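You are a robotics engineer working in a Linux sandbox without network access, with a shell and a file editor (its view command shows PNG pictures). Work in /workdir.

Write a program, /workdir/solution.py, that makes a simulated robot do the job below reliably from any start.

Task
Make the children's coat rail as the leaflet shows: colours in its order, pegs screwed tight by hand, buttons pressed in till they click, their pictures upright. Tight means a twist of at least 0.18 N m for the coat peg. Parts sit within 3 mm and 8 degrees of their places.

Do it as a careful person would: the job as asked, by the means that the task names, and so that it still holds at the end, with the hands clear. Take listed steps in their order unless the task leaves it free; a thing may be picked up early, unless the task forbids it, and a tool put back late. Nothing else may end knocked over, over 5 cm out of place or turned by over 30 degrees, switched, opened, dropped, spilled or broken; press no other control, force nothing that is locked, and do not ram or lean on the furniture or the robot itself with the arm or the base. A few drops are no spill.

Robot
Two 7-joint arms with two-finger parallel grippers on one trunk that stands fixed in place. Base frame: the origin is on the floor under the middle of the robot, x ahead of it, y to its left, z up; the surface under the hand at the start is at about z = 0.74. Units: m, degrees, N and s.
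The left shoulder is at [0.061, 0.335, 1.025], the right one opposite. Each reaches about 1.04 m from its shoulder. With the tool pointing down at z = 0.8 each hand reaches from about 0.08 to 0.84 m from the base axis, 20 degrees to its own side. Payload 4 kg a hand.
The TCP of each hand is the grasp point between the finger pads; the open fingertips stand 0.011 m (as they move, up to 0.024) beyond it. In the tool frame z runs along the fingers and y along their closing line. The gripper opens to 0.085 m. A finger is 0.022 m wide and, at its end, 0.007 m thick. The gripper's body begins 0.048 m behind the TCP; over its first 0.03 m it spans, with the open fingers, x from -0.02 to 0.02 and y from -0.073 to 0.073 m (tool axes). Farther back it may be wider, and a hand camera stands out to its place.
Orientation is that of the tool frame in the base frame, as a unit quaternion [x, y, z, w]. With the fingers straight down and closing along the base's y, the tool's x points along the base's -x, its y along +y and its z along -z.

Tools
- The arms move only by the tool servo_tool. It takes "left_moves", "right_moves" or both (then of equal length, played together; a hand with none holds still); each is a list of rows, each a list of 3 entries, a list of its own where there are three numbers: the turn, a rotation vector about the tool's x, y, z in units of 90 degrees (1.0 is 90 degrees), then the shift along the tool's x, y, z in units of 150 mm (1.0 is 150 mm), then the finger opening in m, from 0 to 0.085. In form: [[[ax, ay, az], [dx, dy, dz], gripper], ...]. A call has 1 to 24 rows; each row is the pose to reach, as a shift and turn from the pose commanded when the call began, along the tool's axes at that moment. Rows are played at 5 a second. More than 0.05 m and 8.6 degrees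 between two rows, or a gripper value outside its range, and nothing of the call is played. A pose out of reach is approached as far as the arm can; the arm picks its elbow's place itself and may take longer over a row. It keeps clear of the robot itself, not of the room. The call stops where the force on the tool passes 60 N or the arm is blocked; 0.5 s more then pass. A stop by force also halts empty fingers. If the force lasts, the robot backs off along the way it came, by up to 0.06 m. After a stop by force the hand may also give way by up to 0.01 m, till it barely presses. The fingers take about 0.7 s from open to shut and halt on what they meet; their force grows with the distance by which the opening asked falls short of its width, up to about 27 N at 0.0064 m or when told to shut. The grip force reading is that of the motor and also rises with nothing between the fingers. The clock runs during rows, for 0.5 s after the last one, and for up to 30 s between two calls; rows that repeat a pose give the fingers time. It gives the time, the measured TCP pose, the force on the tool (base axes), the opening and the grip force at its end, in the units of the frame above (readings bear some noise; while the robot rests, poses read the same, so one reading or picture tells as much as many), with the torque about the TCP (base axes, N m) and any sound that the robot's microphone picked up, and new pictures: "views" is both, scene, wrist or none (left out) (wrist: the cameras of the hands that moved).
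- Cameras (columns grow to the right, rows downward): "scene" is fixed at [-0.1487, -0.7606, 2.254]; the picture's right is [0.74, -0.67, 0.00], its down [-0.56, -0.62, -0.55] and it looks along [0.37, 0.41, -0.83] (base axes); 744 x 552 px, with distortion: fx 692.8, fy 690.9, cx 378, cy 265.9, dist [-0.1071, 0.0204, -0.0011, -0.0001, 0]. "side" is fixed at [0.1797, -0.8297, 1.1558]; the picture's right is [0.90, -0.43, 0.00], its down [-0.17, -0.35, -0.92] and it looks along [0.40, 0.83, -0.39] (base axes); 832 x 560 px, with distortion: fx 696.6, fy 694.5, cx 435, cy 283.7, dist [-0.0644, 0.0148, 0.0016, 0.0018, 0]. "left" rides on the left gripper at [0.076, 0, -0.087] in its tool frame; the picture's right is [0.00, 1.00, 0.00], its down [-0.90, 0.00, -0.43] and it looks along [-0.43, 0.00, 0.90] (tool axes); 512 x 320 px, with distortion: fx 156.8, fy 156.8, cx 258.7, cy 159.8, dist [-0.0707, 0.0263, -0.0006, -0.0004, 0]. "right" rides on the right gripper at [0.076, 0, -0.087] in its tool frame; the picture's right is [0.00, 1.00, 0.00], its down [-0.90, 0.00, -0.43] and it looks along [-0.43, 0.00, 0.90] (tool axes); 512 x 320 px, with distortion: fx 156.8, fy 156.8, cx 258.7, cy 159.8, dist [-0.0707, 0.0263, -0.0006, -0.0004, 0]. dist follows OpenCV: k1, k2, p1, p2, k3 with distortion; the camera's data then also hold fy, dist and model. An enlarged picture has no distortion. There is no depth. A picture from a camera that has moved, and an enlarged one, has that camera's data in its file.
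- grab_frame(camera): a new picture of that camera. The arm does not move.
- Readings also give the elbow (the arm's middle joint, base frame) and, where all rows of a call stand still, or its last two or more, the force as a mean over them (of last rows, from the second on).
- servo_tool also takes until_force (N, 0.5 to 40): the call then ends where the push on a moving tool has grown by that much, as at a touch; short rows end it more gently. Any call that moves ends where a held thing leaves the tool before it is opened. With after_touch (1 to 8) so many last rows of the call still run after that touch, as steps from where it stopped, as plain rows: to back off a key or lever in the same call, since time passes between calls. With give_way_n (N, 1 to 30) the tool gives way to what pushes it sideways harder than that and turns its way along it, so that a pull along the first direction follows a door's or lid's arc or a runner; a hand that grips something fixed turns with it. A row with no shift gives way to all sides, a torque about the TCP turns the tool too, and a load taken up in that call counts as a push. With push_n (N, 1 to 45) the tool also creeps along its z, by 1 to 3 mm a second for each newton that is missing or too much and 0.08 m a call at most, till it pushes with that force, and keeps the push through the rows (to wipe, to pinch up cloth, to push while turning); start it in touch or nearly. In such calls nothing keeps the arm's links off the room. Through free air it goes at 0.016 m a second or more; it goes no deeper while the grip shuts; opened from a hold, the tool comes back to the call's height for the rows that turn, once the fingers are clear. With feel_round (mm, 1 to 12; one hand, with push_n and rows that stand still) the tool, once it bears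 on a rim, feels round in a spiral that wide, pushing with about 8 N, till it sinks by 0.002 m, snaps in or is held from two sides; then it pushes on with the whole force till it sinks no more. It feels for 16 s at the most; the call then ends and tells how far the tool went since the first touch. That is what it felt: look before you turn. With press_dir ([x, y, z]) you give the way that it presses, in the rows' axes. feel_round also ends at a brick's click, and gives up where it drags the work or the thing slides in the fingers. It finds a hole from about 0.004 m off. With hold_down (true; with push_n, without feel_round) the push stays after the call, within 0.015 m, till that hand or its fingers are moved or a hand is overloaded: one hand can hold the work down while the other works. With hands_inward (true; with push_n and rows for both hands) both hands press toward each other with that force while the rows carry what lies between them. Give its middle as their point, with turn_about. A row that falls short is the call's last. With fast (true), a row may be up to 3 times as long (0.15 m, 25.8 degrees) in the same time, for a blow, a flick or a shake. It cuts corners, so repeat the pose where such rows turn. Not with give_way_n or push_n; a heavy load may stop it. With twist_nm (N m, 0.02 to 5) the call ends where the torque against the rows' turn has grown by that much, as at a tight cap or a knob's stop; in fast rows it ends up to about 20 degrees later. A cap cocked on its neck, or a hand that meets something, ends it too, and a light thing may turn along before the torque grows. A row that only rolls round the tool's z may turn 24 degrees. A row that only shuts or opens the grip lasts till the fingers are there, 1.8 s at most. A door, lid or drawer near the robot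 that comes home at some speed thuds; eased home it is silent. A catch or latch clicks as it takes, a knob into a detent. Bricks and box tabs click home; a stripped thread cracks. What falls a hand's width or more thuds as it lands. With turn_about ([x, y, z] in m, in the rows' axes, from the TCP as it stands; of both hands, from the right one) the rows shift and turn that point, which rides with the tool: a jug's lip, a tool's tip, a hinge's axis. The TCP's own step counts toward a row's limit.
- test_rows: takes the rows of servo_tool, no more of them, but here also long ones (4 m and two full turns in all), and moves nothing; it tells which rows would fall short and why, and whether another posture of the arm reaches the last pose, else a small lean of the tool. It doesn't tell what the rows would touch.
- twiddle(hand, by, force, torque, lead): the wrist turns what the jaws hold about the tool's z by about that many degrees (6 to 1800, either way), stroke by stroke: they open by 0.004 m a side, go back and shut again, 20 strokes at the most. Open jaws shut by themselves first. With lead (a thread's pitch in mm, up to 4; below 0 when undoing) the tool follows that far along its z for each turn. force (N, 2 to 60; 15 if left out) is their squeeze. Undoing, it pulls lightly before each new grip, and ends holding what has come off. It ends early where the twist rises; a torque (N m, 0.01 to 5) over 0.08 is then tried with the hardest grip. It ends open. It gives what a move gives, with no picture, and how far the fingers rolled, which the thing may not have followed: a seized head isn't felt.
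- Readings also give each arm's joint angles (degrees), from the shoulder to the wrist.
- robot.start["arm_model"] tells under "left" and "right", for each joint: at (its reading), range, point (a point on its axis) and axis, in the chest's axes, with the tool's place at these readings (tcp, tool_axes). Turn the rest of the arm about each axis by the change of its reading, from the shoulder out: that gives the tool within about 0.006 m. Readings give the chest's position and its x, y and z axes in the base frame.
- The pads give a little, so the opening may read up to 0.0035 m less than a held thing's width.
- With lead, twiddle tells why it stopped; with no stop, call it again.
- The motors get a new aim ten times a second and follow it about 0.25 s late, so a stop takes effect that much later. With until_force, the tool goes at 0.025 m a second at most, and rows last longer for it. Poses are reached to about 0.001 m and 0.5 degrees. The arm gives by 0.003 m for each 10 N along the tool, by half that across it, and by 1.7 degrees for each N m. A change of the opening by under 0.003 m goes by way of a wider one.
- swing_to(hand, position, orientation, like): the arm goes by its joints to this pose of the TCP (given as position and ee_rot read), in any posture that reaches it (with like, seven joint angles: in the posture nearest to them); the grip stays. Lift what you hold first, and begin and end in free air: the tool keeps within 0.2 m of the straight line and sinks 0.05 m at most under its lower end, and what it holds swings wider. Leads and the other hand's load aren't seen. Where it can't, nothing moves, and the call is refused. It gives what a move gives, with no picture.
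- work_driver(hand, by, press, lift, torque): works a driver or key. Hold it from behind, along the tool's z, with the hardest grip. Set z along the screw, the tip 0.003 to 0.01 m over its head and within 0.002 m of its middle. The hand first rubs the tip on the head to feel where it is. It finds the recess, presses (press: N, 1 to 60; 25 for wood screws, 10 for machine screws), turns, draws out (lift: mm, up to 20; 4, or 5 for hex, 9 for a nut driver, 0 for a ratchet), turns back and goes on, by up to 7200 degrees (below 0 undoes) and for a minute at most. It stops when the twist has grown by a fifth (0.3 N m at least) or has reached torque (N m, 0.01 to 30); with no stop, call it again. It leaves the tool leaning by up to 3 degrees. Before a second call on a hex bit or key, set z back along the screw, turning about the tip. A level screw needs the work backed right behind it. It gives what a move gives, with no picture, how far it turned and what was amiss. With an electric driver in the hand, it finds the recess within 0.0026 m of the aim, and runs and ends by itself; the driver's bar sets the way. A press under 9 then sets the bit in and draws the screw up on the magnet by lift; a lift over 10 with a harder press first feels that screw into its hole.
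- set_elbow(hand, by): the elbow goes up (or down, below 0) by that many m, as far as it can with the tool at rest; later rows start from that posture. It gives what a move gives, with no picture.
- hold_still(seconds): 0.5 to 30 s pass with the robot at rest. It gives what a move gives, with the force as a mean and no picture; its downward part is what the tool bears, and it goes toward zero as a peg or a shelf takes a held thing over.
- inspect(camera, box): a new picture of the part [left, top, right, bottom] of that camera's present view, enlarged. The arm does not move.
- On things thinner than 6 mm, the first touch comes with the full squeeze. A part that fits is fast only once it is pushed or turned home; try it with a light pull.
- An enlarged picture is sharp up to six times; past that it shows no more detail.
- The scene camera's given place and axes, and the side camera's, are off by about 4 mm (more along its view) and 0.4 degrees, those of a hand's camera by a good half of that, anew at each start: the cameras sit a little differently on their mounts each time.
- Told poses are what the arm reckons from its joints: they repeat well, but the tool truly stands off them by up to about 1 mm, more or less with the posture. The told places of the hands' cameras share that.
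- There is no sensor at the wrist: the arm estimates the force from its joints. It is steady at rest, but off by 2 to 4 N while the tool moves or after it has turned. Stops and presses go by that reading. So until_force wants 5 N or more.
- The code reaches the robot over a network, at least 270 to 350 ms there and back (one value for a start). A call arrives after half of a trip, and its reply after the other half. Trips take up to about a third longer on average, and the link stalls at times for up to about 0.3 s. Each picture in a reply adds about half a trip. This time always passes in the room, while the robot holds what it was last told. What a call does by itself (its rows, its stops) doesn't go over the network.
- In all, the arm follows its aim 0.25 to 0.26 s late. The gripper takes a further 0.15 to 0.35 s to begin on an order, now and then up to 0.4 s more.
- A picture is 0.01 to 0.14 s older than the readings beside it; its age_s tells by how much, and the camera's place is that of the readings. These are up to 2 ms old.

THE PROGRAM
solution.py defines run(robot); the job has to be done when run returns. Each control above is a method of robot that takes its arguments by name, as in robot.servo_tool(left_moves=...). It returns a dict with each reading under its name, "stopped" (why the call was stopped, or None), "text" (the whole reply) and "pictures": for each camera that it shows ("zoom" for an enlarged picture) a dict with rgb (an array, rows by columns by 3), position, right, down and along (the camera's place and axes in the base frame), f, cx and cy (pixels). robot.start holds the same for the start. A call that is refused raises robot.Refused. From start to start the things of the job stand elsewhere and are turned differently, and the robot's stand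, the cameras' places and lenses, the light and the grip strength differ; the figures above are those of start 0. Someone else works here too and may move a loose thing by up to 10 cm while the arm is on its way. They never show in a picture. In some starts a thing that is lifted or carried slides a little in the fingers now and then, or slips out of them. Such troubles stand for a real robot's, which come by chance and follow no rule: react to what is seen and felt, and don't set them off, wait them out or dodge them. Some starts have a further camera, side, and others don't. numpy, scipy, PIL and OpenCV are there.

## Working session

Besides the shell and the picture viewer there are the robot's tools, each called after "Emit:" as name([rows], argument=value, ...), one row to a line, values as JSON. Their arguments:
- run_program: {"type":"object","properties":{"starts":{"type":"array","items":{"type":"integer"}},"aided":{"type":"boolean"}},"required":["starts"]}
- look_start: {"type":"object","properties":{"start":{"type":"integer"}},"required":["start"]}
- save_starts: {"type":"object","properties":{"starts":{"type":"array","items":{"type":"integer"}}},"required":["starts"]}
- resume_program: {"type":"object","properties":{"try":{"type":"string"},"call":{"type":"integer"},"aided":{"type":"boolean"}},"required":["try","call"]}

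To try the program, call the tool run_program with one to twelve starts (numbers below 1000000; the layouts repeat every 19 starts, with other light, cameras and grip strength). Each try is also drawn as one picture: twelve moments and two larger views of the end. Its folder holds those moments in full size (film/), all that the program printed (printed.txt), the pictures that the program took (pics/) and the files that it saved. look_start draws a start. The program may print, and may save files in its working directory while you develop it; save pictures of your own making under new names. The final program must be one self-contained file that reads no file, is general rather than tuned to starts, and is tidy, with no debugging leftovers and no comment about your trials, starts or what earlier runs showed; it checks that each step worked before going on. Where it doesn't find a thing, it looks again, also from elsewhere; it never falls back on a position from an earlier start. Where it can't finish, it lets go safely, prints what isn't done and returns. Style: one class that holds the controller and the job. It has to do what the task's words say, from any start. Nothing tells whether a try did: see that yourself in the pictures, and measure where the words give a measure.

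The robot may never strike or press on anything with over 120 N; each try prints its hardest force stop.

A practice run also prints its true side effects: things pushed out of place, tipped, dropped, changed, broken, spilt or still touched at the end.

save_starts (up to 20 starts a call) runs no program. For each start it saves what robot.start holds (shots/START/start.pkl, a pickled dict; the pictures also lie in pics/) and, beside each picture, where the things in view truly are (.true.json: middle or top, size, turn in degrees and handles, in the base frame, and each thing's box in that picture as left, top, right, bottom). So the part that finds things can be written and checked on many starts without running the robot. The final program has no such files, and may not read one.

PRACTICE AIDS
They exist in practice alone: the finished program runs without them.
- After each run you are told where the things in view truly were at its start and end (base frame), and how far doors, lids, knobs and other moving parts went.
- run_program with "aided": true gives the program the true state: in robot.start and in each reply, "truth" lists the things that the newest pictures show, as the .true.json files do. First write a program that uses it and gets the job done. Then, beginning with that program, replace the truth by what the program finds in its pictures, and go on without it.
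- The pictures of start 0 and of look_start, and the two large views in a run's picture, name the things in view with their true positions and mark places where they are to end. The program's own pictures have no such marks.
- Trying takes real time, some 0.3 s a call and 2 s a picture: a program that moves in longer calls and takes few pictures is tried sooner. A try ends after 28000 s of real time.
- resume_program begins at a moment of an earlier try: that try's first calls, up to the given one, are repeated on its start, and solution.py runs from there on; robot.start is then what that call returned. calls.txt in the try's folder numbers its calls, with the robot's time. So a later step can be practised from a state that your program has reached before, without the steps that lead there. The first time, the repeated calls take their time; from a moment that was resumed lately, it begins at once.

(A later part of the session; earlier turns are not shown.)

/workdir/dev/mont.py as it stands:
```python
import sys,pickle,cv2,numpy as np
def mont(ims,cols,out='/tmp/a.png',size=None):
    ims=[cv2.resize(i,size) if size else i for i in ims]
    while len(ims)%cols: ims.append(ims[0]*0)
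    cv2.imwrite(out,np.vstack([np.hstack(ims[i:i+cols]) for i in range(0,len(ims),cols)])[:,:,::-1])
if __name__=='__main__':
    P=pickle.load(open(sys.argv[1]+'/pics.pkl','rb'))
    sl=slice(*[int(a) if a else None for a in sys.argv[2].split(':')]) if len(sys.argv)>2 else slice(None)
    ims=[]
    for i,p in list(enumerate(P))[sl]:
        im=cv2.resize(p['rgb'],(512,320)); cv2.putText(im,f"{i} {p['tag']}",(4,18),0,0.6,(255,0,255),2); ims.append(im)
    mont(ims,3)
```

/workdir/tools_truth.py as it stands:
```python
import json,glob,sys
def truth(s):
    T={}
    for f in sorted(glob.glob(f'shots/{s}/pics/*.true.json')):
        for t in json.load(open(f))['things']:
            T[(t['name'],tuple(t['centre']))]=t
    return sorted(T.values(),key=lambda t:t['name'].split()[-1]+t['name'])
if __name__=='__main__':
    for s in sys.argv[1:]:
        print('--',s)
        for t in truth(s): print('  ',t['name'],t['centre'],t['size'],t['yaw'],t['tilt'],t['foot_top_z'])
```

```bash
cd /workdir; sed -n 1050,1554p job.py
```

```text
            view = self.picture(MIDDLE)
            guesses = [pose_of([ahead, side, BOARD], turn(UP, yaw)) for yaw in range(-10, 11, 2)]
            found = [(*sweep(view, apply(pose, points), tangents @ pose[:3, :3].T, 0.14, 0.002), pose)
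                     for pose in guesses]
            score, shift, pose = max(found, key=lambda one: one[0])
            if score > 0.3:
                self.board = shifted(pose, shift - BOARD * UP)
                return
        raise RuntimeError('cannot find the board')

    def calibrate(self, hand):
        """Zeroes an arm's height on the board, then finds from sights of the sockets how its camera
        sits and where this arm has the board."""
        self.use(hand)
        arm, side = self.arms[hand], SIDES[hand]
        spot = apply(self.board, [0, 0.044 * side, BOARD + fingertip(0) + 0.012])
        self.travel(pointing_down(spot, 30 * side), 0)
        if not self.lower(0.035):
            raise RuntimeError('cannot feel the board')
        self.picture(MIDDLE)
        arm.offset[2] += BOARD + fingertip(0) - self.tool()[2, 3]
        sights = []
        for yaw, height in ((15, 0.07), (15, 0.18), (100, 0.12), (190, 0.18), (190, 0.07)):
            over = apply(self.board, [SOCKET_ROW, SLOTS[2 - side], BOARD + height])
            self.travel(pointing_down(over, yaw * side), 0.085)
            for y in SLOTS[1 - side:4 - side]:
                socket = np.array([SOCKET_ROW, y, BOARD])
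                if self.in_sight(apply(self.board, socket)):
                    view = self.close_up(apply(self.board, socket), 0.035)
                    _, pose = slide(view, SHAPES['socket'], self.board @ pose_of(socket), 0.014)
                    score, pose = fit_level(view, SHAPES['socket'], pose, 0.005)
                    if score > 0.5:
                        sights.append((view, socket, project(view, pose[:3, 3])))
        if len(sights) < 7:
            raise RuntimeError('cannot make out the sockets')
        spread = np.array([0.003] * 3 + [0.005] * 3 + [0.02, 0.02, 0.03])

        def board_of(scaled):
            x, y, yaw = (scaled * spread)[6:]
            return shifted(self.board @ pose_of(0, turn(UP, np.degrees(yaw))), [x, y, 0])

        def misses(scaled):
            fix, board = (scaled * spread)[:6], board_of(scaled)
            errors = [(project(corrected(view, fix), apply(board, socket)) - pixel) * (view.eye[2] - BOARD) / view.f
                      for view, socket, pixel in sights]
            return np.r_[scaled, np.ravel(errors) / (0.2 * MM)]

        scaled = least_squares(misses, np.zeros(9), loss='soft_l1').x
        arm.gains = WOOD / np.median([view.tint for view, _, _ in sights], axis=0)
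        arm.camera_fix = (scaled * spread)[:6]
        arm.offset[:2] -= (scaled * spread)[6:8]
        self.board[:3, :3] = board_of(scaled)[:3, :3]

    def measure_layout(self):
        """Finds the edges of mat, table and leaflet: each is where wood begins or ends."""
        views = []

        def edge(x, y, way, half_width, height, wood):
            steps = np.arange(0, 0.4, MM)
            crosswise = np.linspace(-half_width, half_width, 25)[:, None] * np.cross(UP, way)
            lines = [x, y, height] + steps[:, None, None] * way + crosswise
            pixels = [project(view, apply(self.board, lines)) for view in views]
            seen = sum(inside(view, at).sum(1) for view, at in zip(views, pixels))
            wooden = sum((inside(view, at) * sample(view.wood, at)).sum(1) for view, at in zip(views, pixels))
            changed = (seen > 0) & ((wooden > seen / 2) == wood) | (seen == 0) & (not wood)
            runs = np.flatnonzero(np.convolve(changed, np.ones(8), 'valid') == 8)
            return np.dot([x, y, 0], np.abs(way)) + way.sum() * steps[runs[0]] if len(runs) else np.nan

        for sideways in (0.25, 0.12, 0.36):
            views += self.tour(sideways)
            x, y = BOARD_HALF
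            front, back = (edge(s * (x + 0.02), 0, s * AHEAD, y, MAT, True) for s in (-1, 1))
            right, left = (edge(0, s * (y + 0.03), s * LEFT, 0.09, MAT, True) for s in (-1, 1))
            table = [edge(-0.1, end + 0.02 * s, s * LEFT, 0.1, TABLE, False) for s, end in ((-1, right), (1, left))]
            foot = edge(back + 0.008, 0, AHEAD, 0.15, TABLE + 0.001, False)
            ends = [edge(foot + 0.006, 0, s * LEFT, 0.002, TABLE + 0.009, True) for s in (-1, 1)]
            if np.isfinite([front, back, right, left, foot, *table, *ends]).all():
                self.layout = Record(mat=np.array([[front, back], [right, left]]), table=table, leaflet_ends=ends,
                                     leaflet=self.board @ pose_of([foot, 0, TABLE], turn(LEFT, LEAFLET_LEAN)))
                return
        raise RuntimeError('cannot make out the mat and the leaflet')

    def read_leaflet(self):
        """Reads the order of the colours from the last two of the three panels in the bottom row."""
        self.use('right')
        right, left = self.layout.leaflet_ends
        width = (left - right) / 3
        for aside, panel in product((0, -0.06), (0.52, 1.5)):
            middle = apply(self.layout.leaflet, [0, right + panel * width, 0.055])
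            self.travel(pointing_down(middle + [-0.13, aside, 0.14], -10, 30), 0.085)
            view = self.close_up(middle, 0.05)
            along, up = np.meshgrid(np.linspace(-0.46, 0.46, 240) * width, np.linspace(-0.03, 0.03, 100))
            pixels = project(view, middle + np.dstack([0 * up, along, up]) @ self.layout.leaflet[:3, :3].T)
            places = {colour: along[sample(mask, pixels) > 0] for colour, mask in view.colours.items()}
            if min(map(len, places.values())) > 25:
                order = sorted(places, key=lambda colour: -np.median(places[colour]))
                gaps = -np.diff([np.median(places[colour]) for colour in order])
                if gaps.min() > 0.6 * gaps.max():
                    self.order = order
                    return
        raise RuntimeError('cannot read the leaflet')

    # ------------------------------------------------------------ finding the parts

    def tour(self, sideways):
        """Takes both hands over the table in turn, and yields what they see."""
        for hand in sorted(SIDES, key=lambda hand: hand != self.hand):
            self.use(hand)
            for ahead, height, lean in ((-0.19, 0.24, 0), (-0.02, 0.21, 0), (0.14, 0.18, 15)):
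                place = apply(self.board, [ahead, sideways * SIDES[hand], TABLE + height])
                self.raise_elbow()
                for yaw in (10, 30, 50):
                    if self.travel(pointing_down(place, yaw * SIDES[hand], lean), 0.085, optional=True):
                        yield from map(self.picture, HALVES)
                        break

    def search(self, enough):
        """Looks the table over, from other places each time, until there is enough."""
        for sideways, thorough in ((0.25, False), (0.07, True), (0.36, True), (0.2, True)):
            for view in self.tour(sideways) if not enough() else []:
                self.scan(view, thorough=thorough)
                if thorough and enough():
                    return

    def all_found(self):
        return all(sum(part.kind == kind for part in self.parts) >= len(SLOTS) for kind in STEPS)

    def choose(self, kind, slot):
        """The part for a slot. Of the pegs, one that lies on the board goes first, then the leftmost."""
        colour = None if kind == 'peg' else self.order[slot]
        wanted = len(SLOTS) - sum(done == 'peg' for done, _ in self.fitted) if kind == 'peg' else 1

        def fitting():
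            return [part for part in self.parts if part.loose and (part.kind, part.colour) == (kind, colour)]

        self.search(lambda: len(fitting()) >= wanted)
        if not fitting():
            raise RuntimeError('cannot find it')
        return max(fitting(), key=lambda part: (self.ground(part.pose[:3, 3]) == BOARD, part.pose[1, 3]))

    def loose_near(self, pose, distance, but):
        def away(part):
            return norm((part.pose - pose)[:2, 3])

        near = [part for part in self.parts if part.loose and part is not but and away(part) < distance]
        return sorted(near, key=away)

    def scan(self, view, near=None, thorough=False):
        """Takes a close look at whatever in a wide view is not yet known to be there."""
        leads = [(('button', 'collar'), colour, point) for colour, mask in view.colours.items()
                 for point in patches(view, mask, MAT + 0.006, 200, 4000)]
        leads += [(('peg',), None, point) for point in self.peg_leads(view, thorough)]
        for kinds, colour, point in leads:
            ray = unit(point - view.eye)
            slack = 0.008 if near is not None and norm(point - near) < 0.12 else 0.022
            known = any(norm(np.cross(ray, part.pose[:3, 3] - view.eye)) < (slack if part.loose else 0.03)
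                        for part in self.parts if part.colour == colour and part.kind in kinds)
            if not known and self.on_table(point):
                self.examine(kinds, colour, point)
        for point in patches(view, view.wood, MAT + 0.005, 15, 150):
            on_mat = all(self.ground(point + 0.02 * way) == MAT for way in (AHEAD, -AHEAD, LEFT, -LEFT))
            if on_mat and not any(norm(part.pose[:3, 3] - point) < SHAPES[part.kind].radius for part in self.parts):
                self.examine_dowel(point)

    def on_table(self, point):
        x, y, _ = apply(inv(self.board), point)
        foot = apply(inv(self.board), self.layout.leaflet[:3, 3])[0]
        before_leaflet = self.layout.leaflet_ends[0] < y < self.layout.leaflet_ends[1]
        return self.layout.table[0] < y < self.layout.table[1] and x < foot + (0.03 if before_leaflet else 0.12)

    def peg_leads(self, view, thorough):
        """Places where the edges look like a standing peg or, if thorough, a leaning or lying one."""
        shape, leads = SHAPES['peg'], []
        for axes, reach in [([UP], 0.024)] + [(tilted_axes((45, 86), 20), 0.04)] * thorough:
            for x, y in product(np.arange(0.2, 1, 2 * reach), np.arange(-0.72, 0.73, 2 * reach)):
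                centre = np.array([x, y, MAT + 0.02])
                if inside(view, project(view, centre), -30) and self.on_table(centre - reach * AHEAD):
                    poses = [stood([x, y, self.ground(centre) + rest_height(shape, axis)], axis) for axis in axes]
                    score, pose = max((slide(view, shape, pose, reach, 0.002) for pose in poses), key=lambda s: s[0])
                    head = project(view, apply(pose, circle(0.008, 0.02, 1)[0]))[None]
                    if score > 0.3 and (sample(view.wood, head) & ~sample(view.colours['yellow'], head)).mean() > 0.7:
                        leads.append((score, pose[:3, 3]))
        return [point for _, point in sorted(leads, key=lambda lead: -lead[0])[:8]]

    def examine(self, kinds, colour, point, expected=None):
        """Looks closely at a place for a part of these kinds, and notes and returns the one found."""
        view = self.close_up(point, 0.05)

        def resting(kind, axis):
            centre = cast(view, project(view, point), self.ground(point) + rest_height(SHAPES[kind], axis))
            return kind, stood(centre, axis)

        first = [(expected.kind, expected.pose)] if expected else [resting(kind, UP) for kind in kinds]
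        fits = best_fits(view, first, 0.014)
        if fits[0].score < 0.65 or not lies_flat(fits[0].pose):
            axes = [UP] + (tilted_axes((45, 86), 24) if 'peg' in kinds else tilted_axes((27, 60, 90), 12))
            fits += best_fits(view, [resting(kind, axis) for kind in kinds for axis in axes], 0.014)
        best = max(fits, key=lambda found: found.score)
        # An empty socket has the outline of a peg's head, but of a peg sunk into the board.
        sunk = self.gap_under(SHAPES[best.kind], best.pose) < -0.015
        body = project(view, apply(best.pose, 0.85 * skin(SHAPES[best.kind])))
        painted = sample(view.colours.get(colour, view.wood), body[None]).mean() > 0.5
        in_place = expected is not None and apart(best.pose, expected.pose)[0] < 0.006
        if best.score < 0.5 or sunk or not (painted or in_place):
            return None
        part = self.record(best.kind, colour, best.pose)
        if part.loose:
            self.update(part, view, [found for found in fits if found.kind == part.kind])
        return part

    def examine_dowel(self, point):
        """Notes one of the pins that stand on the mat, which the fingertips have to miss."""
        view, shape = self.close_up(point, 0.025), SHAPES['dowel']
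        score, pose = fit_level(view, shape, slide(view, shape, pose_of(point), 0.006, 0.0007)[1])
        top, around = (project(view, apply(pose, circle(radius, shape.half, 1)[0]))[None] for radius in (0.002, 0.006))
        if score > 0.35 and sample(view.wood, top).mean() > 0.7 and sample(view.bare, around).mean() > 0.55:
            self.record('dowel', None, pose).pose = pose

    def record(self, kind, colour, pose):
        """The record of a part, made if there is none yet."""
        for part in self.parts:
            if (part.kind, part.colour) == (kind, colour) and (colour or apart(part.pose, pose)[0] < 0.025):
                return part
        self.parts.append(Record(kind=kind, colour=colour, pose=pose, loose=kind != 'dowel', grip=None,
                                 upturned=False, sightings=[], sure=False, face_seen=0))
        return self.parts[-1]

    def update(self, part, view, fits):
        """Takes the fit that sights from other sides bear out: in one picture, a tilted part
        has the outline of its mirror image."""
        way = unit(view.eye - fits[0].pose[:3, 3])

        def support(found):
            return max([0] + [old.score for old in part.sightings if angle(old.way, way) > 15
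                              and apart(old.pose, found.pose)[0] < 0.012
                              and abs(old.pose[:3, 2] @ found.pose[:3, 2]) > np.cos(np.radians(12))])

        def sinking(found):
            return max(0, -self.gap_under(found.shape, found.pose) - 0.003)

        best = max(fits, key=lambda found: found.score + 0.4 * support(found) - 50 * sinking(found))
        pose = self.bed(view, best.shape, best.pose)
        part.sure = (pose is not None and lies_flat(pose)) or support(best) > 0.45
        part.sightings += [Record(way=way, score=found.score, pose=found.pose) for found in fits]
        pose = best.pose if pose is None else pose
        # A button's outline is the same either way up; only a better sight of a face may turn it round.
        reverse = part.kind == 'button' and pose[:3, 2] @ part.pose[:3, 2] < 0
        part.pose = stood(pose[:3, 3], -pose[:3, 2] if reverse else pose[:3, 2], part.pose[:3, 0])
        if part.kind == 'button':
            pose, certainty = read_face(view, part.pose)
            if certainty >= part.face_seen:
                part.pose, part.face_seen = pose, certainty

    def bed(self, view, shape, pose):
        """Sharpens a pose by the knowledge that the part rests on a surface; None if it seems to be higher up."""
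        flat = lies_flat(pose)
        if flat:
            pose = stood(pose[:3, 3], UP * np.sign(pose[2, 2]))
        gap = self.gap_under(shape, pose)
        if gap > 0.0055:
            return None
        pose = pose_of(cast(view, project(view, pose[:3, 3]), pose[2, 3] - gap), pose[:3, :3])
        return fit(view, shape, pose, 1e-6, [1e-6 if flat else 0.02] * 2, (1, 0.7, 0.5))[1]

    def study(self, part):
        """Looks at a part from further sides while its pose is in doubt."""
        for back, aside in ((0.04, -0.08), (0.04, 0.08), (0.1, 0)):
            if not part.sure:
                self.use('left' if part.pose[1, 3] > 0 else 'right')
                over = part.pose[:3, 3] + [-back, aside, 0.11]
                if self.travel(pointing_down(over, 15 * SIDES[self.hand], 10), 0.085, optional=True):
                    self.measure(part)

    def forget(self, part):
        self.parts = [other for other in self.parts if other is not part]

    def measure(self, part):
        """Measures a part where it is thought to lie. If it is gone, looks about and gives up the try."""
        if not self.in_sight(part.pose[:3, 3]):
            return
        if self.examine((part.kind,), part.colour, part.pose[:3, 3], part) is not part:
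            self.forget(part)
            farther = path(self.tool(), backed(self.tool(), 0.04), 0.02)
            if self.rehearsed(self.hand, self.joints(self.hand), farther) is not None:
                self.traverse(farther)
            for box in HALVES:
                self.scan(self.picture(box))
            raise RuntimeError('it is not where it was')

    def measure_grip(self):
        """Measures how a part held by its sides lies in the fingers: between the pads it can only shift and pitch."""
        part = self.held
        if by_its_ends(part.grip):
            return
        shape = SHAPES[part.kind]
        view = self.close_up((self.tool() @ part.grip)[:3, 3], 0.035)
        tool, pivot = self.tool(), pose_of(shape.hold * UP)
        axis = unit(part.grip[:3, 2] * [1, 0, 1])
        expected = tool @ pose_of(part.grip[:3, 3], np.column_stack([np.cross(LEFT, axis), LEFT, axis]))
        for pitches, reach in (([0], 0.004), (range(-48, 49, 8), 0.014)):
            guesses = [(part.kind, expected @ pivot @ pose_of(0, turn(LEFT, pitch)) @ inv(pivot)) for pitch in pitches]
            best = best_fits(view, guesses, reach, handicap=0.03, tilt=(1e-6, 0.1))[0]
            if best.score > 0.55:
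                break
        if best.score < 0.4 or not self.gripping():
            raise RuntimeError('cannot see it between the fingers')
        pose = best.pose
        if angle(pose[:3, 2], -tool[:3, 2]) < 2:
            _, pose = fit_level(view, best.shape, stood(pose[:3, 3], -tool[:3, 2]), 0.005)
        pose = stood(pose[:3, 3], pose[:3, 2], (tool @ part.grip)[:3, 0])
        if part.kind == 'button':
            pose, _ = read_face(view, pose)
        part.grip, part.upturned = inv(tool) @ pose, best.shape is UPTURNED

    def measure_seat(self, kind, seat):
        """Measures the socket or stud with the camera of the hand that is about to meet it."""
        mark = SHAPES['socket' if kind == 'button' else 'stud']
        top = BOARD if kind == 'button' else BOARD + 0.015
        pose = pose_of(seat[:3, 3] * LEVEL + (top - mark.half) * UP)
        view = self.close_up(pose[:3, 3], 0.025)
        score, pose = fit_level(view, mark, slide(view, mark, pose, 0.004, 0.0005)[1])
        if score < 0.4:
            raise RuntimeError('cannot make out its place on the board')
        return shifted(seat, (pose - seat)[:3, 3] * LEVEL)

    def check_seated(self, part, seat):
        """What is wrong, if anything, with a part that has been put into its seat."""
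        view = self.close_up(seat[:3, 3], 0.04)
        best = best_fits(view, [(part.kind, seat)], 0.005)[0]
        if best.score < 0.4 or apart(best.pose, seat)[0] > 0.004 or not lies_flat(best.pose):
            return 'it does not sit in its place'
        part.pose = fit_level(view, SHAPES[part.kind], seat)[1]
        if part.kind == 'button' and apart(read_face(view, part.pose)[0], seat)[1] > 7:
            return 'its picture is not upright'
        return None

    # ------------------------------------------------------------ the cameras

    def picture(self, box):
        """An enlarged view from the working hand. Its camera's place tells the tool's better than the readings do."""
        arm = self.arms[self.hand]
        view = make_view(self.call('inspect', camera=self.hand, box=box)['pictures']['zoom'], arm.gains)
        arm.misreading = (self.told_pose(self.hand) - pose_of(view.eye, view.axes.T) @ inv(CAMERA))[:3, 3]
        view.eye += arm.offset
        return corrected(view, arm.camera_fix)

    def whole_view(self):
        """The camera of the working hand as it stands now."""
        arm = self.arms[self.hand]
        camera = self.tool() @ CAMERA
        return Record(eye=camera[:3, 3], axes=camera[:3, :3].T, f=arm.f, centre=arm.centre, size=arm.size)

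    def in_sight(self, point):
        column, row = project(self.whole_view(), point)
        return 40 < column < 470 and 30 < row < 200

    def close_up(self, point, half_height):
        view = self.whole_view()
        half = max(27, view.f * half_height / max(0.05, (point - view.eye) @ view.axes[2])) * np.array([1.6, 1])
        half = np.minimum(half, view.size / 2)
        middle = np.clip(project(view, point), half, view.size - half)
        return self.picture([int(round(edge)) for edge in (*(middle - half), *(middle + half))])

    # ------------------------------------------------------------ the arms

    def make_arm(self, hand):
        model, picture = self.state['arm_model'][hand], self.state['pictures'][hand]
        chest = pose_of(self.state['chest position'], np.transpose(self.state['chest axes']))
        return Record(at=np.array(model['at']), points=apply(chest, model['point']),
                      axes=unit(np.array(model['axis']) @ chest[:3, :3].T),
                      tool=chest @ pose_of(model['tcp'], np.transpose(model['tool_axes'])),
                      f=picture['f'], centre=np.array([picture['cx'], picture['cy']]),
                      size=np.array(picture['rgb'].shape[1::-1]), camera_fix=np.zeros(6), gains=np.ones(3),
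                      offset=np.zeros(3), misreading=np.zeros(3), opening=0.085)

    def call(self, control, **arguments):
        try:
            reply = getattr(self.robot, control)(**arguments)
        except self.robot.Refused as refusal:
            raise RuntimeError(f'{control} was refused: {refusal}') from refusal
        self.state.update(reply)
        self.heard += str(reply.get('heard', ''))
        return reply

    def told_pose(self, hand):
        return pose_of(self.state[hand + '_position'], Rotation.from_quat(self.state[hand + '_ee_rot']).as_matrix())

    def tool(self, hand=None):
        arm = self.arms[hand or self.hand]
        return shifted(self.told_pose(hand or self.hand), arm.offset - arm.misreading)

    def joints(self, hand):
        return np.radians(self.state[hand + '_joint angles'])

    def gripping(self):
        width = self.state[self.hand + '_gripper_width']
        return self.held is not None and abs(width - span(self.held, self.held.grip)) < 0.004

    def cloud(self):
        """Points of the working hand and of what it holds."""
        part = self.held
        if not part:
            return hull(self.arms[self.hand].opening)
        return np.vstack([hull(span(part, part.grip)), apply(part.grip, skin(SHAPES[part.kind]))])

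    def follow(self, poses, **options):
        """Plays poses as rows; gives the reason if the robot stopped short."""
        for first in range(0, len(poses), 24):
            steps = [inv(self.tool()) @ pose for pose in poses[first:first + 24]]
            rows = [[(rotvec(step[:3, :3]) / (np.pi / 2)).tolist(), (step[:3, 3] / 0.15).tolist(),
                     self.arms[self.hand].opening] for step in steps]
            stopped = self.call('servo_tool', **{self.hand + '_moves': rows}, **options)['stopped']
            if self.held and not self.gripping():
                raise RuntimeError('it has slipped out of the fingers')
            if stopped:
                return stopped
        return None

    def traverse(self, poses):
        stopped = self.follow(poses)
        if stopped or apart(self.tool(), poses[-1])[0] > 0.015:
            raise RuntimeError(f'the hand did not get through: {stopped or "it fell short"}')

    def move(self, goal, step=0.02):
        self.traverse(path(self.tool(), goal, step))

    def travel(self, goal, opening=None, optional=False):
        """Goes to a pose over the top of everything on the table."""
        arm = self.arms[self.hand]
        cloud = self.cloud() if opening is None else np.vstack([self.cloud(), hull(opening)])
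        way = self.route(self.hand, self.tool(), self.joints(self.hand), goal, cloud, self.obstacles())
        if not way and not optional:
            raise RuntimeError('found no way there')
        for leg in way.legs if way else []:
            if opening is not None and (leg is way.legs[-1] or norm((leg[-1] - self.tool())[:2, 3]) > 0.005):
                arm.opening = opening
            self.traverse(leg)
        return way is not None

    def approach(self, *goals, step=0.002):
        """Goes gently through these poses until the hand or its load touches; True if it did."""
        poses = sum((path(start, goal, step) for start, goal in zip((self.tool(),) + goals, goals)), [])
        return bool(self.follow(poses, until_force=8))

    def rise(self):
        """Lifts a hand that is low over everything on the table."""
        way = CRUISE + 0.01 - apply(self.tool(), self.cloud())[:, 2].min()
        if way > 0:
            self.move(shifted(self.tool(), max(way, 0.06) * UP), 0.015)

    def lower(self, most):
        return self.approach(shifted(self.tool(), -most * UP))

    def push(self, newtons, **options):
        self.follow([self.tool()] * 5, push_n=newtons, **options)

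    def set_fingers(self, opening):
        self.arms[self.hand].opening = opening
        self.follow([self.tool()])

    def use(self, hand):
        if hand != self.hand:
            self.rest()
            self.hand = hand

    def rest_pose(self):
        return pointing_down(REST * [1, SIDES[self.hand], 1], 45 * SIDES[self.hand])

    def rest(self):
        """Takes the working arm out of the other's way; by its joints, if the wrist has no straight way there."""
        if apart(self.tool(), self.rest_pose())[0] > 0.03:
            self.raise_elbow()
            if not self.travel(self.rest_pose(), None if self.held else 0.085, optional=True):
                # A swing strays from the straight line, so it begins high up and out from under the shelf.
                self.rise()
                halfway = shifted(self.tool(), (self.rest_pose() - self.tool())[:3, 3] * LEVEL / 2)
                self.follow(path(self.tool(), halfway) + path(halfway, shifted(halfway, 0.08 * UP), 0.02))
                self.swing_to_rest()
            self.raise_elbow()

    def swing_to_rest(self):
        pose = self.rest_pose()
        self.call('swing_to', hand=self.hand, position=pose[:3, 3].tolist(), like=REST_JOINTS,
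                  orientation=Rotation.from_matrix(pose[:3, :3]).as_quat().tolist())
        if apart(self.tool(), pose)[0] > 0.03:
            raise RuntimeError('the arm did not get to its rest')

    def straighten(self):
        """Brings both arms to their rests, with the elbows up and every joint well inside its range."""
        for hand in SIDES:
            self.hand = hand
            try:
                self.swing_to_rest()
            except RuntimeError:
                self.rest()

    def raise_elbow(self):
        """Brings the working arm's elbow back up when it has drifted to a side."""
        points = arm_state(self.arms[self.hand], self.joints(self.hand))[2]
        if abs(unit(np.cross(UP, points[5] - points[1])) @ (points[3] - points[1])) > 0.07:
            self.call('set_elbow', hand=self.hand, by=0.1)


def run(robot):
    CoatRail(robot).build()
```

```bash
cd /workdir; cat dev/scen4.py; echo ------; cat dev/make.py; echo ------; cat dev/trailer.py; echo ------; cat dev/lg.sh; echo ------; cat dev/rec.py; nproc; free -g
```

```text
seed = int(abs(sum(robot.start['left_joint angles']) * 1000 + robot.start['pictures']['left']['cx'] * 1e4 + robot.start['pictures']['scene']['position'][0] * 1e6))
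rng = np.random.default_rng(seed)
kinds = ('peg',) if seed % 4 == 0 else ('button', 'collar')
_log('SCENARIO', seed, str(kinds))
job.get_ready()
dropped = set()
def insert(seat, tool, job=job, rng=rng, kinds=kinds, dropped=dropped):
    part = job.held; key = (part.kind, round(seat[1, 3], 2))
    if part.kind not in kinds or key in dropped:
        return CoatRail.insert(job, seat, tool)
    dropped.add(key)
    for _ in range(20):
        way = turn(UP, rng.uniform(0, 360)) @ AHEAD
        spot = np.array([job.board[0, 3] + rng.uniform(-0.075, 0.075), seat[1, 3] + rng.uniform(-0.1, 0.1), CRUISE + 0.005 + 2 * SHAPES[part.kind].half + 0.012 + rng.uniform(0, 0.015)])
        goal = pose_of(spot - 0.025 * way, turn(turn(UP, rng.uniform(0, 360)) @ AHEAD, rng.uniform(0, 45)) @ tool[:3, :3])
        if job.travel(goal, optional=True): break
    job.held = None; job.arms[job.hand].opening = 2 * SHAPES[part.kind].radius + 0.012
    job.follow(path(job.tool(), shifted(job.tool(), 0.04 * way), 0.015))
    job.set_fingers(0); job.held = part
    _log('DROPPED', part.colour, part.kind, spot)
    raise RuntimeError('test drop')
job.insert = insert
def recover(job=job):
    part = job.held
    CoatRail.recover(job)
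    if part: _log('TRUTH', *[f"{np.round(t['centre'], 3)} tilt {t.get('tilt')}" for t in job.state.get('truth', []) if part.kind in t['name'] and (part.colour or 'coat') in t['name']])
job.recover = recover
for kind in STEPS if 'peg' in kinds else STEPS[:2]:
    for slot in (0, 1, 2, 3, 4) if kind != 'peg' else (0, 1, 3, 4):
        for _ in range(4):
            if (kind, slot) in job.fitted: break
            try:
                job.mount(kind, slot)
            except RuntimeError as trouble:
                if 'test drop' not in str(trouble): print(job.order[slot], kind, trouble)
                job.recover()
        else:
            if (kind, slot) not in job.fitted: print('GAVE UP', job.order[slot], kind)
    if job.state['time'] > 2300: break
job.finish()
------
import sys
dev=sys.argv[1] if len(sys.argv)>1 else 'job.build()'
res=sys.argv[2] if len(sys.argv)>2 else None
open('/workdir/solution.py','w').write(open('/workdir/job.py').read()+open('/workdir/dev/trailer.py').read()+f'DEV = {dev!r}\nRESUME = {res!r}\n')
------


# ===== development logging (not part of the final program) =====
import pickle as _pk, time as _tm, traceback as _tb, os as _os
np.set_printoptions(suppress=True, precision=4, linewidth=200)
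_L = open('log.txt', 'w'); _rec = []; _job = [None]
def _fmt(x):
    if isinstance(x, np.ndarray) and x.shape == (4, 4):
        return f'<{(x[:3,3]*1000).round(1)} z{x[:3,2].round(2)} b{bearing(x[:3,0]):.1f}>'
    if isinstance(x, Record):
        if hasattr(x, 'kind'): return f'[{x.colour} {x.kind} {_fmt(x.pose)}{"" if x.sure else "?"}]'
        if hasattr(x, 'tool'): return '{' + ' '.join(f'{k}={_fmt(v)}' for k, v in vars(x).items() if k != 'grip') + '}'
        return 'rec'
    if isinstance(x, (float, np.floating)): return f'{x:.4f}'
    if isinstance(x, (list, tuple)): return '(' + ','.join(map(_fmt, x[:6])) + ')'
    return '' if callable(x) else str(x)[:60]
def _log(*a):
    j = _job[0]; _L.write(f'{len(_rec):4d} {j.state["time"] if j else 0:7.1f} ' + ' '.join(map(_fmt, a)) + '\n'); _L.flush()
def _wrap(name, extra=None):
    f = getattr(CoatRail, name)
    def g(self, *a, **k):
        t = _tm.process_time()
        try: r = f(self, *a, **k)
        except RuntimeError as e:
            _log(name, 'RAISED', e); raise
        _log(name, self.hand, *a, '->', r, *(extra(self) if extra else ()), f'cpu{_tm.process_time()-t:.1f}'); return r
    setattr(CoatRail, name, g)
for _n in ('mount', 'plan_pick', 'examine', 'examine_dowel', 'measure_seat', 'screw', 'set_down', 'recover', 'make_way', 'close_in', 'check_seated'): _wrap(_n)
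_wrap('find_board', lambda s: (s.board,)); _wrap('calibrate', lambda s: (s.arms[s.hand].camera_fix * 1000, s.arms[s.hand].offset * 1000, s.board))
_wrap('measure_layout', lambda s: (s.layout.mat.ravel(), s.layout.table, s.layout.leaflet_ends, s.layout.leaflet)); _wrap('read_leaflet', lambda s: (s.order,))
_wrap('turn_over'); _wrap('rest', lambda s: (np.round(s.state[s.hand + '_joint angles']),)); _wrap('close_on', lambda s: (s.tool(), s.state[s.hand + '_gripper_width'], np.array(s.state['left_force']), np.array(s.state['right_force']), np.round(s.state[s.hand + '_joint angles']))); _wrap('measure_grip', lambda s: (s.held.grip, 'UPTURNED' if s.held.upturned else '')); _wrap('line_up', lambda s: (s.tool(),)); _wrap('study')
_wrap('press', lambda s: (s.heard,)); _wrap('unscrew'); _wrap('enter', lambda s: (s.tool(), s.heard)); _wrap('approach', lambda s: (s.tool(), s.state[s.hand + '_force']))
_wrap('search', lambda s: ('\n      '.join([''] + [_fmt(p) for p in s.parts]) if len(_rec) - _seen[0] > 0 and not _seen.__setitem__(0, len(_rec)) and not s.fitted else '',)); _seen = [0]
_bf = best_fits
def best_fits(view, guesses, reach, **k):
    r = _bf(view, guesses, reach, **k); _log('   fit', len(guesses), r[0].score, r[0].kind, r[0].pose, 'U' if r[0].shape is UPTURNED else '', max([0] + [f.score for f in r if f.shape is not r[0].shape])); return r
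_mount = CoatRail.mount
def _mount2(self, kind, slot):
    _pk.dump({k: v for k, v in vars(self).items() if k not in ('robot', 'state') and not callable(v)}, open(f'ck_{len(_rec)}.pkl', 'wb')); _log('=== MOUNT', kind, slot)
    return _mount(self, kind, slot)
CoatRail.mount = _mount2
class _Tap:
    def __init__(s, robot): s.r = robot; s.start = robot.start; s.Refused = robot.Refused; s.f = open('rec.pkl', 'wb'); _pk.dump(robot.start, s.f)
    def __getattr__(s, n):
        def f(**k):
            r = getattr(s.r, n)(**k); _rec.append(n)
            small = dict(r); small['pictures'] = {c: {a: (cv2.imencode('.png', b)[1] if a == 'rgb' else b) for a, b in p.items()} for c, p in (r.get('pictures') or {}).items()}
            _pk.dump((n, k, small), s.f); s.f.flush()
            if n in ('twiddle', 'swing_to', 'set_elbow') or r.get('stopped') or r.get('heard') or 'out of reach' in r['text']:
                h = _job[0].hand; _log('   *', n, (r.get('stopped') or '')[-50:], r.get('heard'), r.get('fingers rolled'), np.round(r[h + '_joint angles']), np.array(r[h + '_position']), r[h + '_gripper_width'])
            return r
        return f
def run(robot):
    tap = _Tap(robot)
    try:
        if RESUME:
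            job = CoatRail.__new__(CoatRail); vars(job).update(_pk.load(open(RESUME, 'rb'))); job.robot = tap; job.state = dict(robot.start); job.get_ready = lambda: None
        else: job = CoatRail(tap)
        _job[0] = job
        exec(DEV)
    except Exception:
        _L.write(_tb.format_exc()); _L.flush(); raise
------
#!/bin/bash
# dev/lg.sh RUN FROM TO : compact log between two call numbers
grep -v '  fit \|examine_dowel\|^      \[\| search \| study ' /workdir/runs/$1/log.txt | awk -v a=${2:-0} -v b=${3:-99999} '$1>=a && $1<=b' | sed -E 's/ +/ /g; s/z\[ ?-?0\. -?0\. 1\. ?\]/U/g; s/z\[ ?-?0\. -?0\. -1\. ?\]/D/g; s/ cpu0\.[0-9]//; s/\[[a-zA-Z]+ [a-z]+ <[^>]*>\??\] (->|\{|<)/. \1/; s/es on the row.s line, as far along as the tool got/touch/' | cut -c1-${W:-210}
------
import pickle,cv2,numpy as np,sys
sys.path.insert(0,'/workdir'); sys.path.insert(0,'/workdir/dev')
from mont import mont
np.set_printoptions(suppress=True,precision=4,linewidth=200)
def load(run):
    f=open(f'/workdir/runs/{run}/rec.pkl','rb'); start=pickle.load(f); calls=[None]
    while True:
        try: calls.append(pickle.load(f))
        except Exception: break
    return start,calls
def pic(calls,n):
    p=dict(list(calls[n][2]['pictures'].values())[0]); p['rgb']=cv2.imdecode(p['rgb'],-1); return p
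def reply(calls,n):
    r=dict(calls[n][2]); r['pictures']={c:dict(p,rgb=cv2.imdecode(p['rgb'],-1)) for c,p in r['pictures'].items()}; return r
def show(calls,ns,cols=3,size=(512,320)):
    ims=[]
    for n in ns:
        im=cv2.resize(pic(calls,n)['rgb'],size); cv2.putText(im,str(n),(4,18),0,0.6,(255,0,255),2); ims.append(im)
    mont(ims,cols)
if __name__=='__main__':
    s,c=load(sys.argv[1]); show(c,[int(a) for a in sys.argv[2:]])
def ctl(run,n):
    """controller state as of the last checkpoint at or before call n"""
    import glob,re,job
    ks=sorted(int(re.findall(r'ck_(\d+)',f)[0]) for f in glob.glob(f'/workdir/runs/{run}/ck_*.pkl'))
    k=max([k for k in ks if k<=n] or [ks[0]])
    j=job.CoatRail.__new__(job.CoatRail); vars(j).update(pickle.load(open(f'/workdir/runs/{run}/ck_{k}.pkl','rb'))); return j
def at(run,calls,start,n):
    """(controller, view) at picture call n"""
    import job
    j=ctl(run,n); j.state=dict(start)
    for m in range(1,n+1): j.state.update({k:v for k,v in calls[m][2].items() if k!='pictures'})
    j.hand=calls[n][1]['camera']; p=pic(calls,n); arm=j.arms[j.hand]; arm.gains=gains(run,calls,j.hand); v=job.make_view(p,arm.gains)
    arm.misreading=(j.told_pose(j.hand)-job.pose_of(v.eye,v.axes.T)@np.linalg.inv(job.CAMERA))[:3,3]; v.eye+=arm.offset
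    v=job.corrected(v,arm.camera_fix); v.rgb=p['rgb']; return j,v
def draw(v,items,text='',k=1.5):
    import job
    im=cv2.resize(v.rgb,None,fx=k,fy=k,interpolation=cv2.INTER_CUBIC)
    for (kind,pose),col in zip(items,[(255,0,0),(0,255,0),(255,255,0),(0,255,255)]):
        for p in (job.project(v,job.outline(job.SHAPES[kind],pose,v.eye,.001)[0])+.5)*k-.5: cv2.circle(im,(int(round(p[0])),int(round(p[1]))),0,col,1)
    cv2.putText(im,text,(4,18),0,0.55,(255,0,255),2); return im

_G={}
def gains(run,c,cam):
    import job
    if (run,cam) not in _G:
        ns=[n for n in range(5,min(len(c),90)) if c[n][0]=='inspect' and c[n][1]['camera']==cam and c[n][1]['box']!=job.MIDDLE][:12]
        _G[run,cam]=job.WOOD/np.median([np.median(pic(c,n)['rgb'],(0,1)) for n in ns],0)
    return _G[run,cam]
2
               total        used        free      shared  buff/cache   available
Mem:               3           0           3           0           0           3
Swap:              0           0           0
```

```bash
cd /workdir; cat dev/mock.py; echo -----; cat dev/stress.py; echo ----
```

```text
"""Offline check of the planner: ideal robot, perception replaced by the truth."""
import sys,pickle,time,importlib,numpy as np
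sys.path.insert(0,'/workdir')
import job; from job import *
from tools_truth import truth
np.set_printoptions(suppress=True,precision=3,linewidth=200)
def emulate(arm,q,goal,n=3):
    for _ in range(n):
        tool,J,pts=arm_state(arm,q)
        e=np.r_[goal[:3,3]-tool[:3,3],rotvec(goal[:3,:3]@tool[:3,:3].T)]
        q=q+J.T@np.linalg.solve(J@J.T+1e-6*np.eye(6),e)
    return q
def world(s):
    T=truth(s); b=[t for t in T if 'board' in t['name']][0]['centre']; board=pose_of([b[0],b[1],0]); parts=[]
    for t in T:
        kind=t['name'].split()[-1]
        if kind not in STEPS: continue
        c=np.array(t['centre']); x,y=c[0]-b[0],c[1]-b[1]; axis=UP
        if t['tilt']>1:
            out=min([(abs(x+.105),-AHEAD),(abs(x-.193),AHEAD),(abs(y+.4),-LEFT),(abs(y-.4),LEFT)],key=lambda a:a[0])[1]
            axis=np.cos(np.radians(t['tilt']))*UP+np.sin(np.radians(t['tilt']))*out
            if t['tilt']==90: axis=unit(np.array([.08,-.99,0]))
        else: c[2]=(MAT if c[2]-SHAPES[kind].half>.745 else TABLE)+SHAPES[kind].half
        a=np.radians(t['yaw']+90)
        parts.append(Record(kind=kind,colour=None if kind=='peg' else t['name'].split()[0],pose=pose_of(c,swing(UP,axis)@turn(UP,t['yaw']+90)),loose=True,grip=None,upturned=False,sure=True,face_seen=0,sightings=[]))
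    for y in (-.21,-.14,-.07,.14,.21): parts.append(Record(kind='dowel',colour=None,pose=board@pose_of([.131,y,MAT+.005]),loose=False,grip=None))
    return board,parts
class Robot:
    class Refused(Exception): pass
    def __init__(s,n): s.start=pickle.load(open(f'/workdir/shots/{n}/start.pkl','rb'))
class Mock(CoatRail):
    verbose=False
    def __init__(s,n):
        super().__init__(Robot(n)); s.n=n; s.t=0; s.calls=0; s.events=[]; s.worst=1
        s.board,s.parts=world(n)
        s.layout=Record(mat=np.array([[-.105,.193],[-.399,.399]]),table=[-.595,.633],leaflet_ends=[-.23,.2],leaflet=s.board@pose_of([.225,0,TABLE],turn(LEFT,LEAFLET_LEAN)))
        s.order=list(PAINTS)
    def put(s,hand,q):
        tool=arm_state(s.arms[hand],q)[0]
        s.state.update({hand+'_position':tool[:3,3],hand+'_ee_rot':Rotation.from_matrix(tool[:3,:3]).as_quat(),hand+'_joint angles':np.degrees(q)})
    def call(s,control,**a):
        s.calls+=1; s.t+=.9; h=a.get('hand',s.hand); arm=s.arms[h]; q=s.joints(h)
        if control=='swing_to':
            s.put(h,emulate(arm,np.radians([-12,4,-12,116,1,60,134]),pose_of(a['position'],Rotation.from_quat(a['orientation']).as_matrix()),8)); s.t+=4
        elif control=='set_elbow':
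            goal=s.tool(h); z0=arm_state(arm,q)[2][3][2]; s.t+=2
            for _ in range(60):
                _,J,p=arm_state(arm,q); n=np.linalg.svd(J)[2][-1]*.02
                c=max((emulate(arm,q+k*n,goal,1) for k in (1,-1)),key=lambda q:arm_state(arm,q)[2][3][2]); z=arm_state(arm,c)[2][3][2]
                if z<=p[3][2]+1e-5 or z>z0+a['by'] or (c<JOINT_LIMITS[0]).any() or (c>JOINT_LIMITS[1]).any(): break
                q=c
            s.put(h,q)
        elif control=='servo_tool':
            start=s.tool(h); last=start
            for r,d,g in a[h+'_moves']:
                goal=start@pose_of(np.array(d)*.15,Rotation.from_rotvec(np.array(r)*np.pi/2).as_matrix())
                dd,da=apart(last,goal); assert dd<.05 and da<8.6,(dd,da); last=goal; s.t+=.2
                q=emulate(arm,q,goal)
                if (q<JOINT_LIMITS[0]-.06).any() or (q>JOINT_LIMITS[1]+.06).any(): s.ev('LIMIT',np.degrees(q).round())
                if g>0: s.state[h+'_gripper_width']=g
                elif s.target is not None and not s.held: s.state[h+'_gripper_width']=span(s.target,inv(goal)@s.target.pose)
                cloud=s.cloud() if s.held else hull(s.state[h+'_gripper_width'])
                c=clearance(apply(goal,cloud),[o for o in s.obstacles(s.target)]) if not s.contact else 1
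                if c<-.002: s.ev('HIT',round(c,4),goal[:3,3],sys._getframe(2).f_code.co_name,sys._getframe(4).f_code.co_name)
            s.put(h,q)
        return {'stopped':None}
    target=None; contact=False
    def ev(s,*a):
        if not s.events or s.events[-1][0]!=a[0] or a[0] not in('HIT','LIMIT'): s.events.append(a)
    def get_ready(s):
        s.straighten()
    def plan_pick(s,part,seat,manner):
        t=time.process_time(); p=super().plan_pick(part,seat,manner); t=time.process_time()-t; s.t+=t; s.target=part
        s.ev('pick',(part.colour or '')[:3]+part.kind[:3],None if p is None else f"{p.hand[0]} {'END' if by_its_ends(p.grip) else ''} lean{angle(p.tool[:3,2],-UP):.0f} pitch{angle(p.grip[:3,2],-UP):.0f} yaw{yaw_of(p.tool):.0f}",f'{t:.0f}s',part.pose[:3,3])
        return p
    def picture(s,box): s.t+=.7
    def scan(s,*a,**k): pass
    def search(s,e): pass
    def measure(s,part):
        s.t+=.7
        if not s.in_sight(part.pose[:3,3]): s.ev('unseen',project(s.whole_view(),part.pose[:3,3]))
    def measure_grip(s): s.t+=.7
    def measure_seat(s,k,seat): s.t+=.7; return seat
    def check_seated(s,part,seat): s.t+=.7
    def screw(s): s.t+=120; return True
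    def insert(s,seat,tool):
        r=super().insert(seat,tool); s.contact=False; return r
    def line_up(s,*a):
        s.contact=True; return super().line_up(*a)
    def enter(s,part,tool,feel): s.contact=True; s.move(tool); s.heard='snap'; return True
    def lower(s,most): s.contact=True; s.move(shifted(s.tool(),-(most-.002)*UP)); s.contact=False; return True
if __name__=='__main__':
    v='-v' in sys.argv
    for n in [int(a) for a in sys.argv[1:] if a!='-v']:
        m=Mock(n); t=time.time(); m.build()
        picks=[e for e in m.events if e[0]=='pick']
        print('##',n,'picks',len(picks),'calls',m.calls,'sim',round(m.t),'cpu',round(time.time()-t),flush=True)
        for e in m.events:
            if v or e[0]!='pick' or e[2] is None or float(e[3][:-1])>4: print('   ',*e)
-----
"""Planner stress: one part displaced at random (pushed, or dropped and lying), earlier steps already fitted."""
import sys,io,contextlib; sys.path.insert(0,'/workdir/dev')
from mock import *
def trial(seed,verbose=False):
    g=np.random.default_rng(seed); m=Mock(int(g.integers(19))); m.get_ready()
    kind=STEPS[g.integers(3)]; slot=int(g.integers(5))
    for k in STEPS:
        for i in range(5):
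            if (k,i)==(kind,slot): break
            p=m.choose(k,i); p.pose=m.seat(k,i); p.loose=False; m.fitted.add((k,i))
        else: continue
        break
    part=m.choose(kind,slot); shape=SHAPES[kind]; dropped=g.random()<.5
    for _ in range(500):
        d=turn(UP,g.uniform(0,360))@AHEAD; c=part.pose[:3,3].copy()
        if dropped: t=g.random(); goal=[m.seat(kind,slot)[:3,3],apply(m.board,[-.175,0,0])][g.integers(2)]; c=c*(1-t)+t*goal+d*g.uniform(0,.1)
        else: c=c+d*g.uniform(.04,.1)
        axis=UP
        if dropped and (kind=='peg' or (kind=='button' and g.random()<.4)): axis=unit(turn(UP,g.uniform(0,360))@AHEAD+UP*(.07 if kind=='peg' else 0))
        elif dropped and kind=='button' and g.random()<.3: axis=-UP
        c[2]=m.ground(c)+rest_height(shape,axis); pose=stood(c,axis)@pose_of(0,turn(UP,g.uniform(0,360)))
        pts=apply(pose,skin(shape))
        if len({m.ground(p) for p in pts})==1 and clearance(pts+.002*UP,m.obstacles(part))>0 and m.on_table(c) and apply(inv(m.board),c)[0]<.22: break
    part.pose=pose; out=io.StringIO(); t=time.time()
    with contextlib.redirect_stdout(out): m.persist(kind,slot)
    ok=(kind,slot) in m.fitted; picks=[e for e in m.events if e[0]=='pick']
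    bad=[e for e in m.events if e[0] in('HIT','LIMIT')]
    print(seed,'OK ' if ok else 'FAIL','L',m.n,kind,slot,'drop' if dropped else 'push',apply(inv(m.board),c),axis,'picks',len(picks),'cpu',round(time.time()-t),*bad[:1],out.getvalue()[:70].replace('\n',';'),flush=True)
    if verbose:
        for e in m.events: print('   ',*e)
        print(out.getvalue())
    return m
if __name__=='__main__':
    if sys.argv[1]=='-v': [trial(int(a),True) for a in sys.argv[2:]]
    else:
        for seed in range(int(sys.argv[1]),int(sys.argv[2])): trial(seed)
----
```

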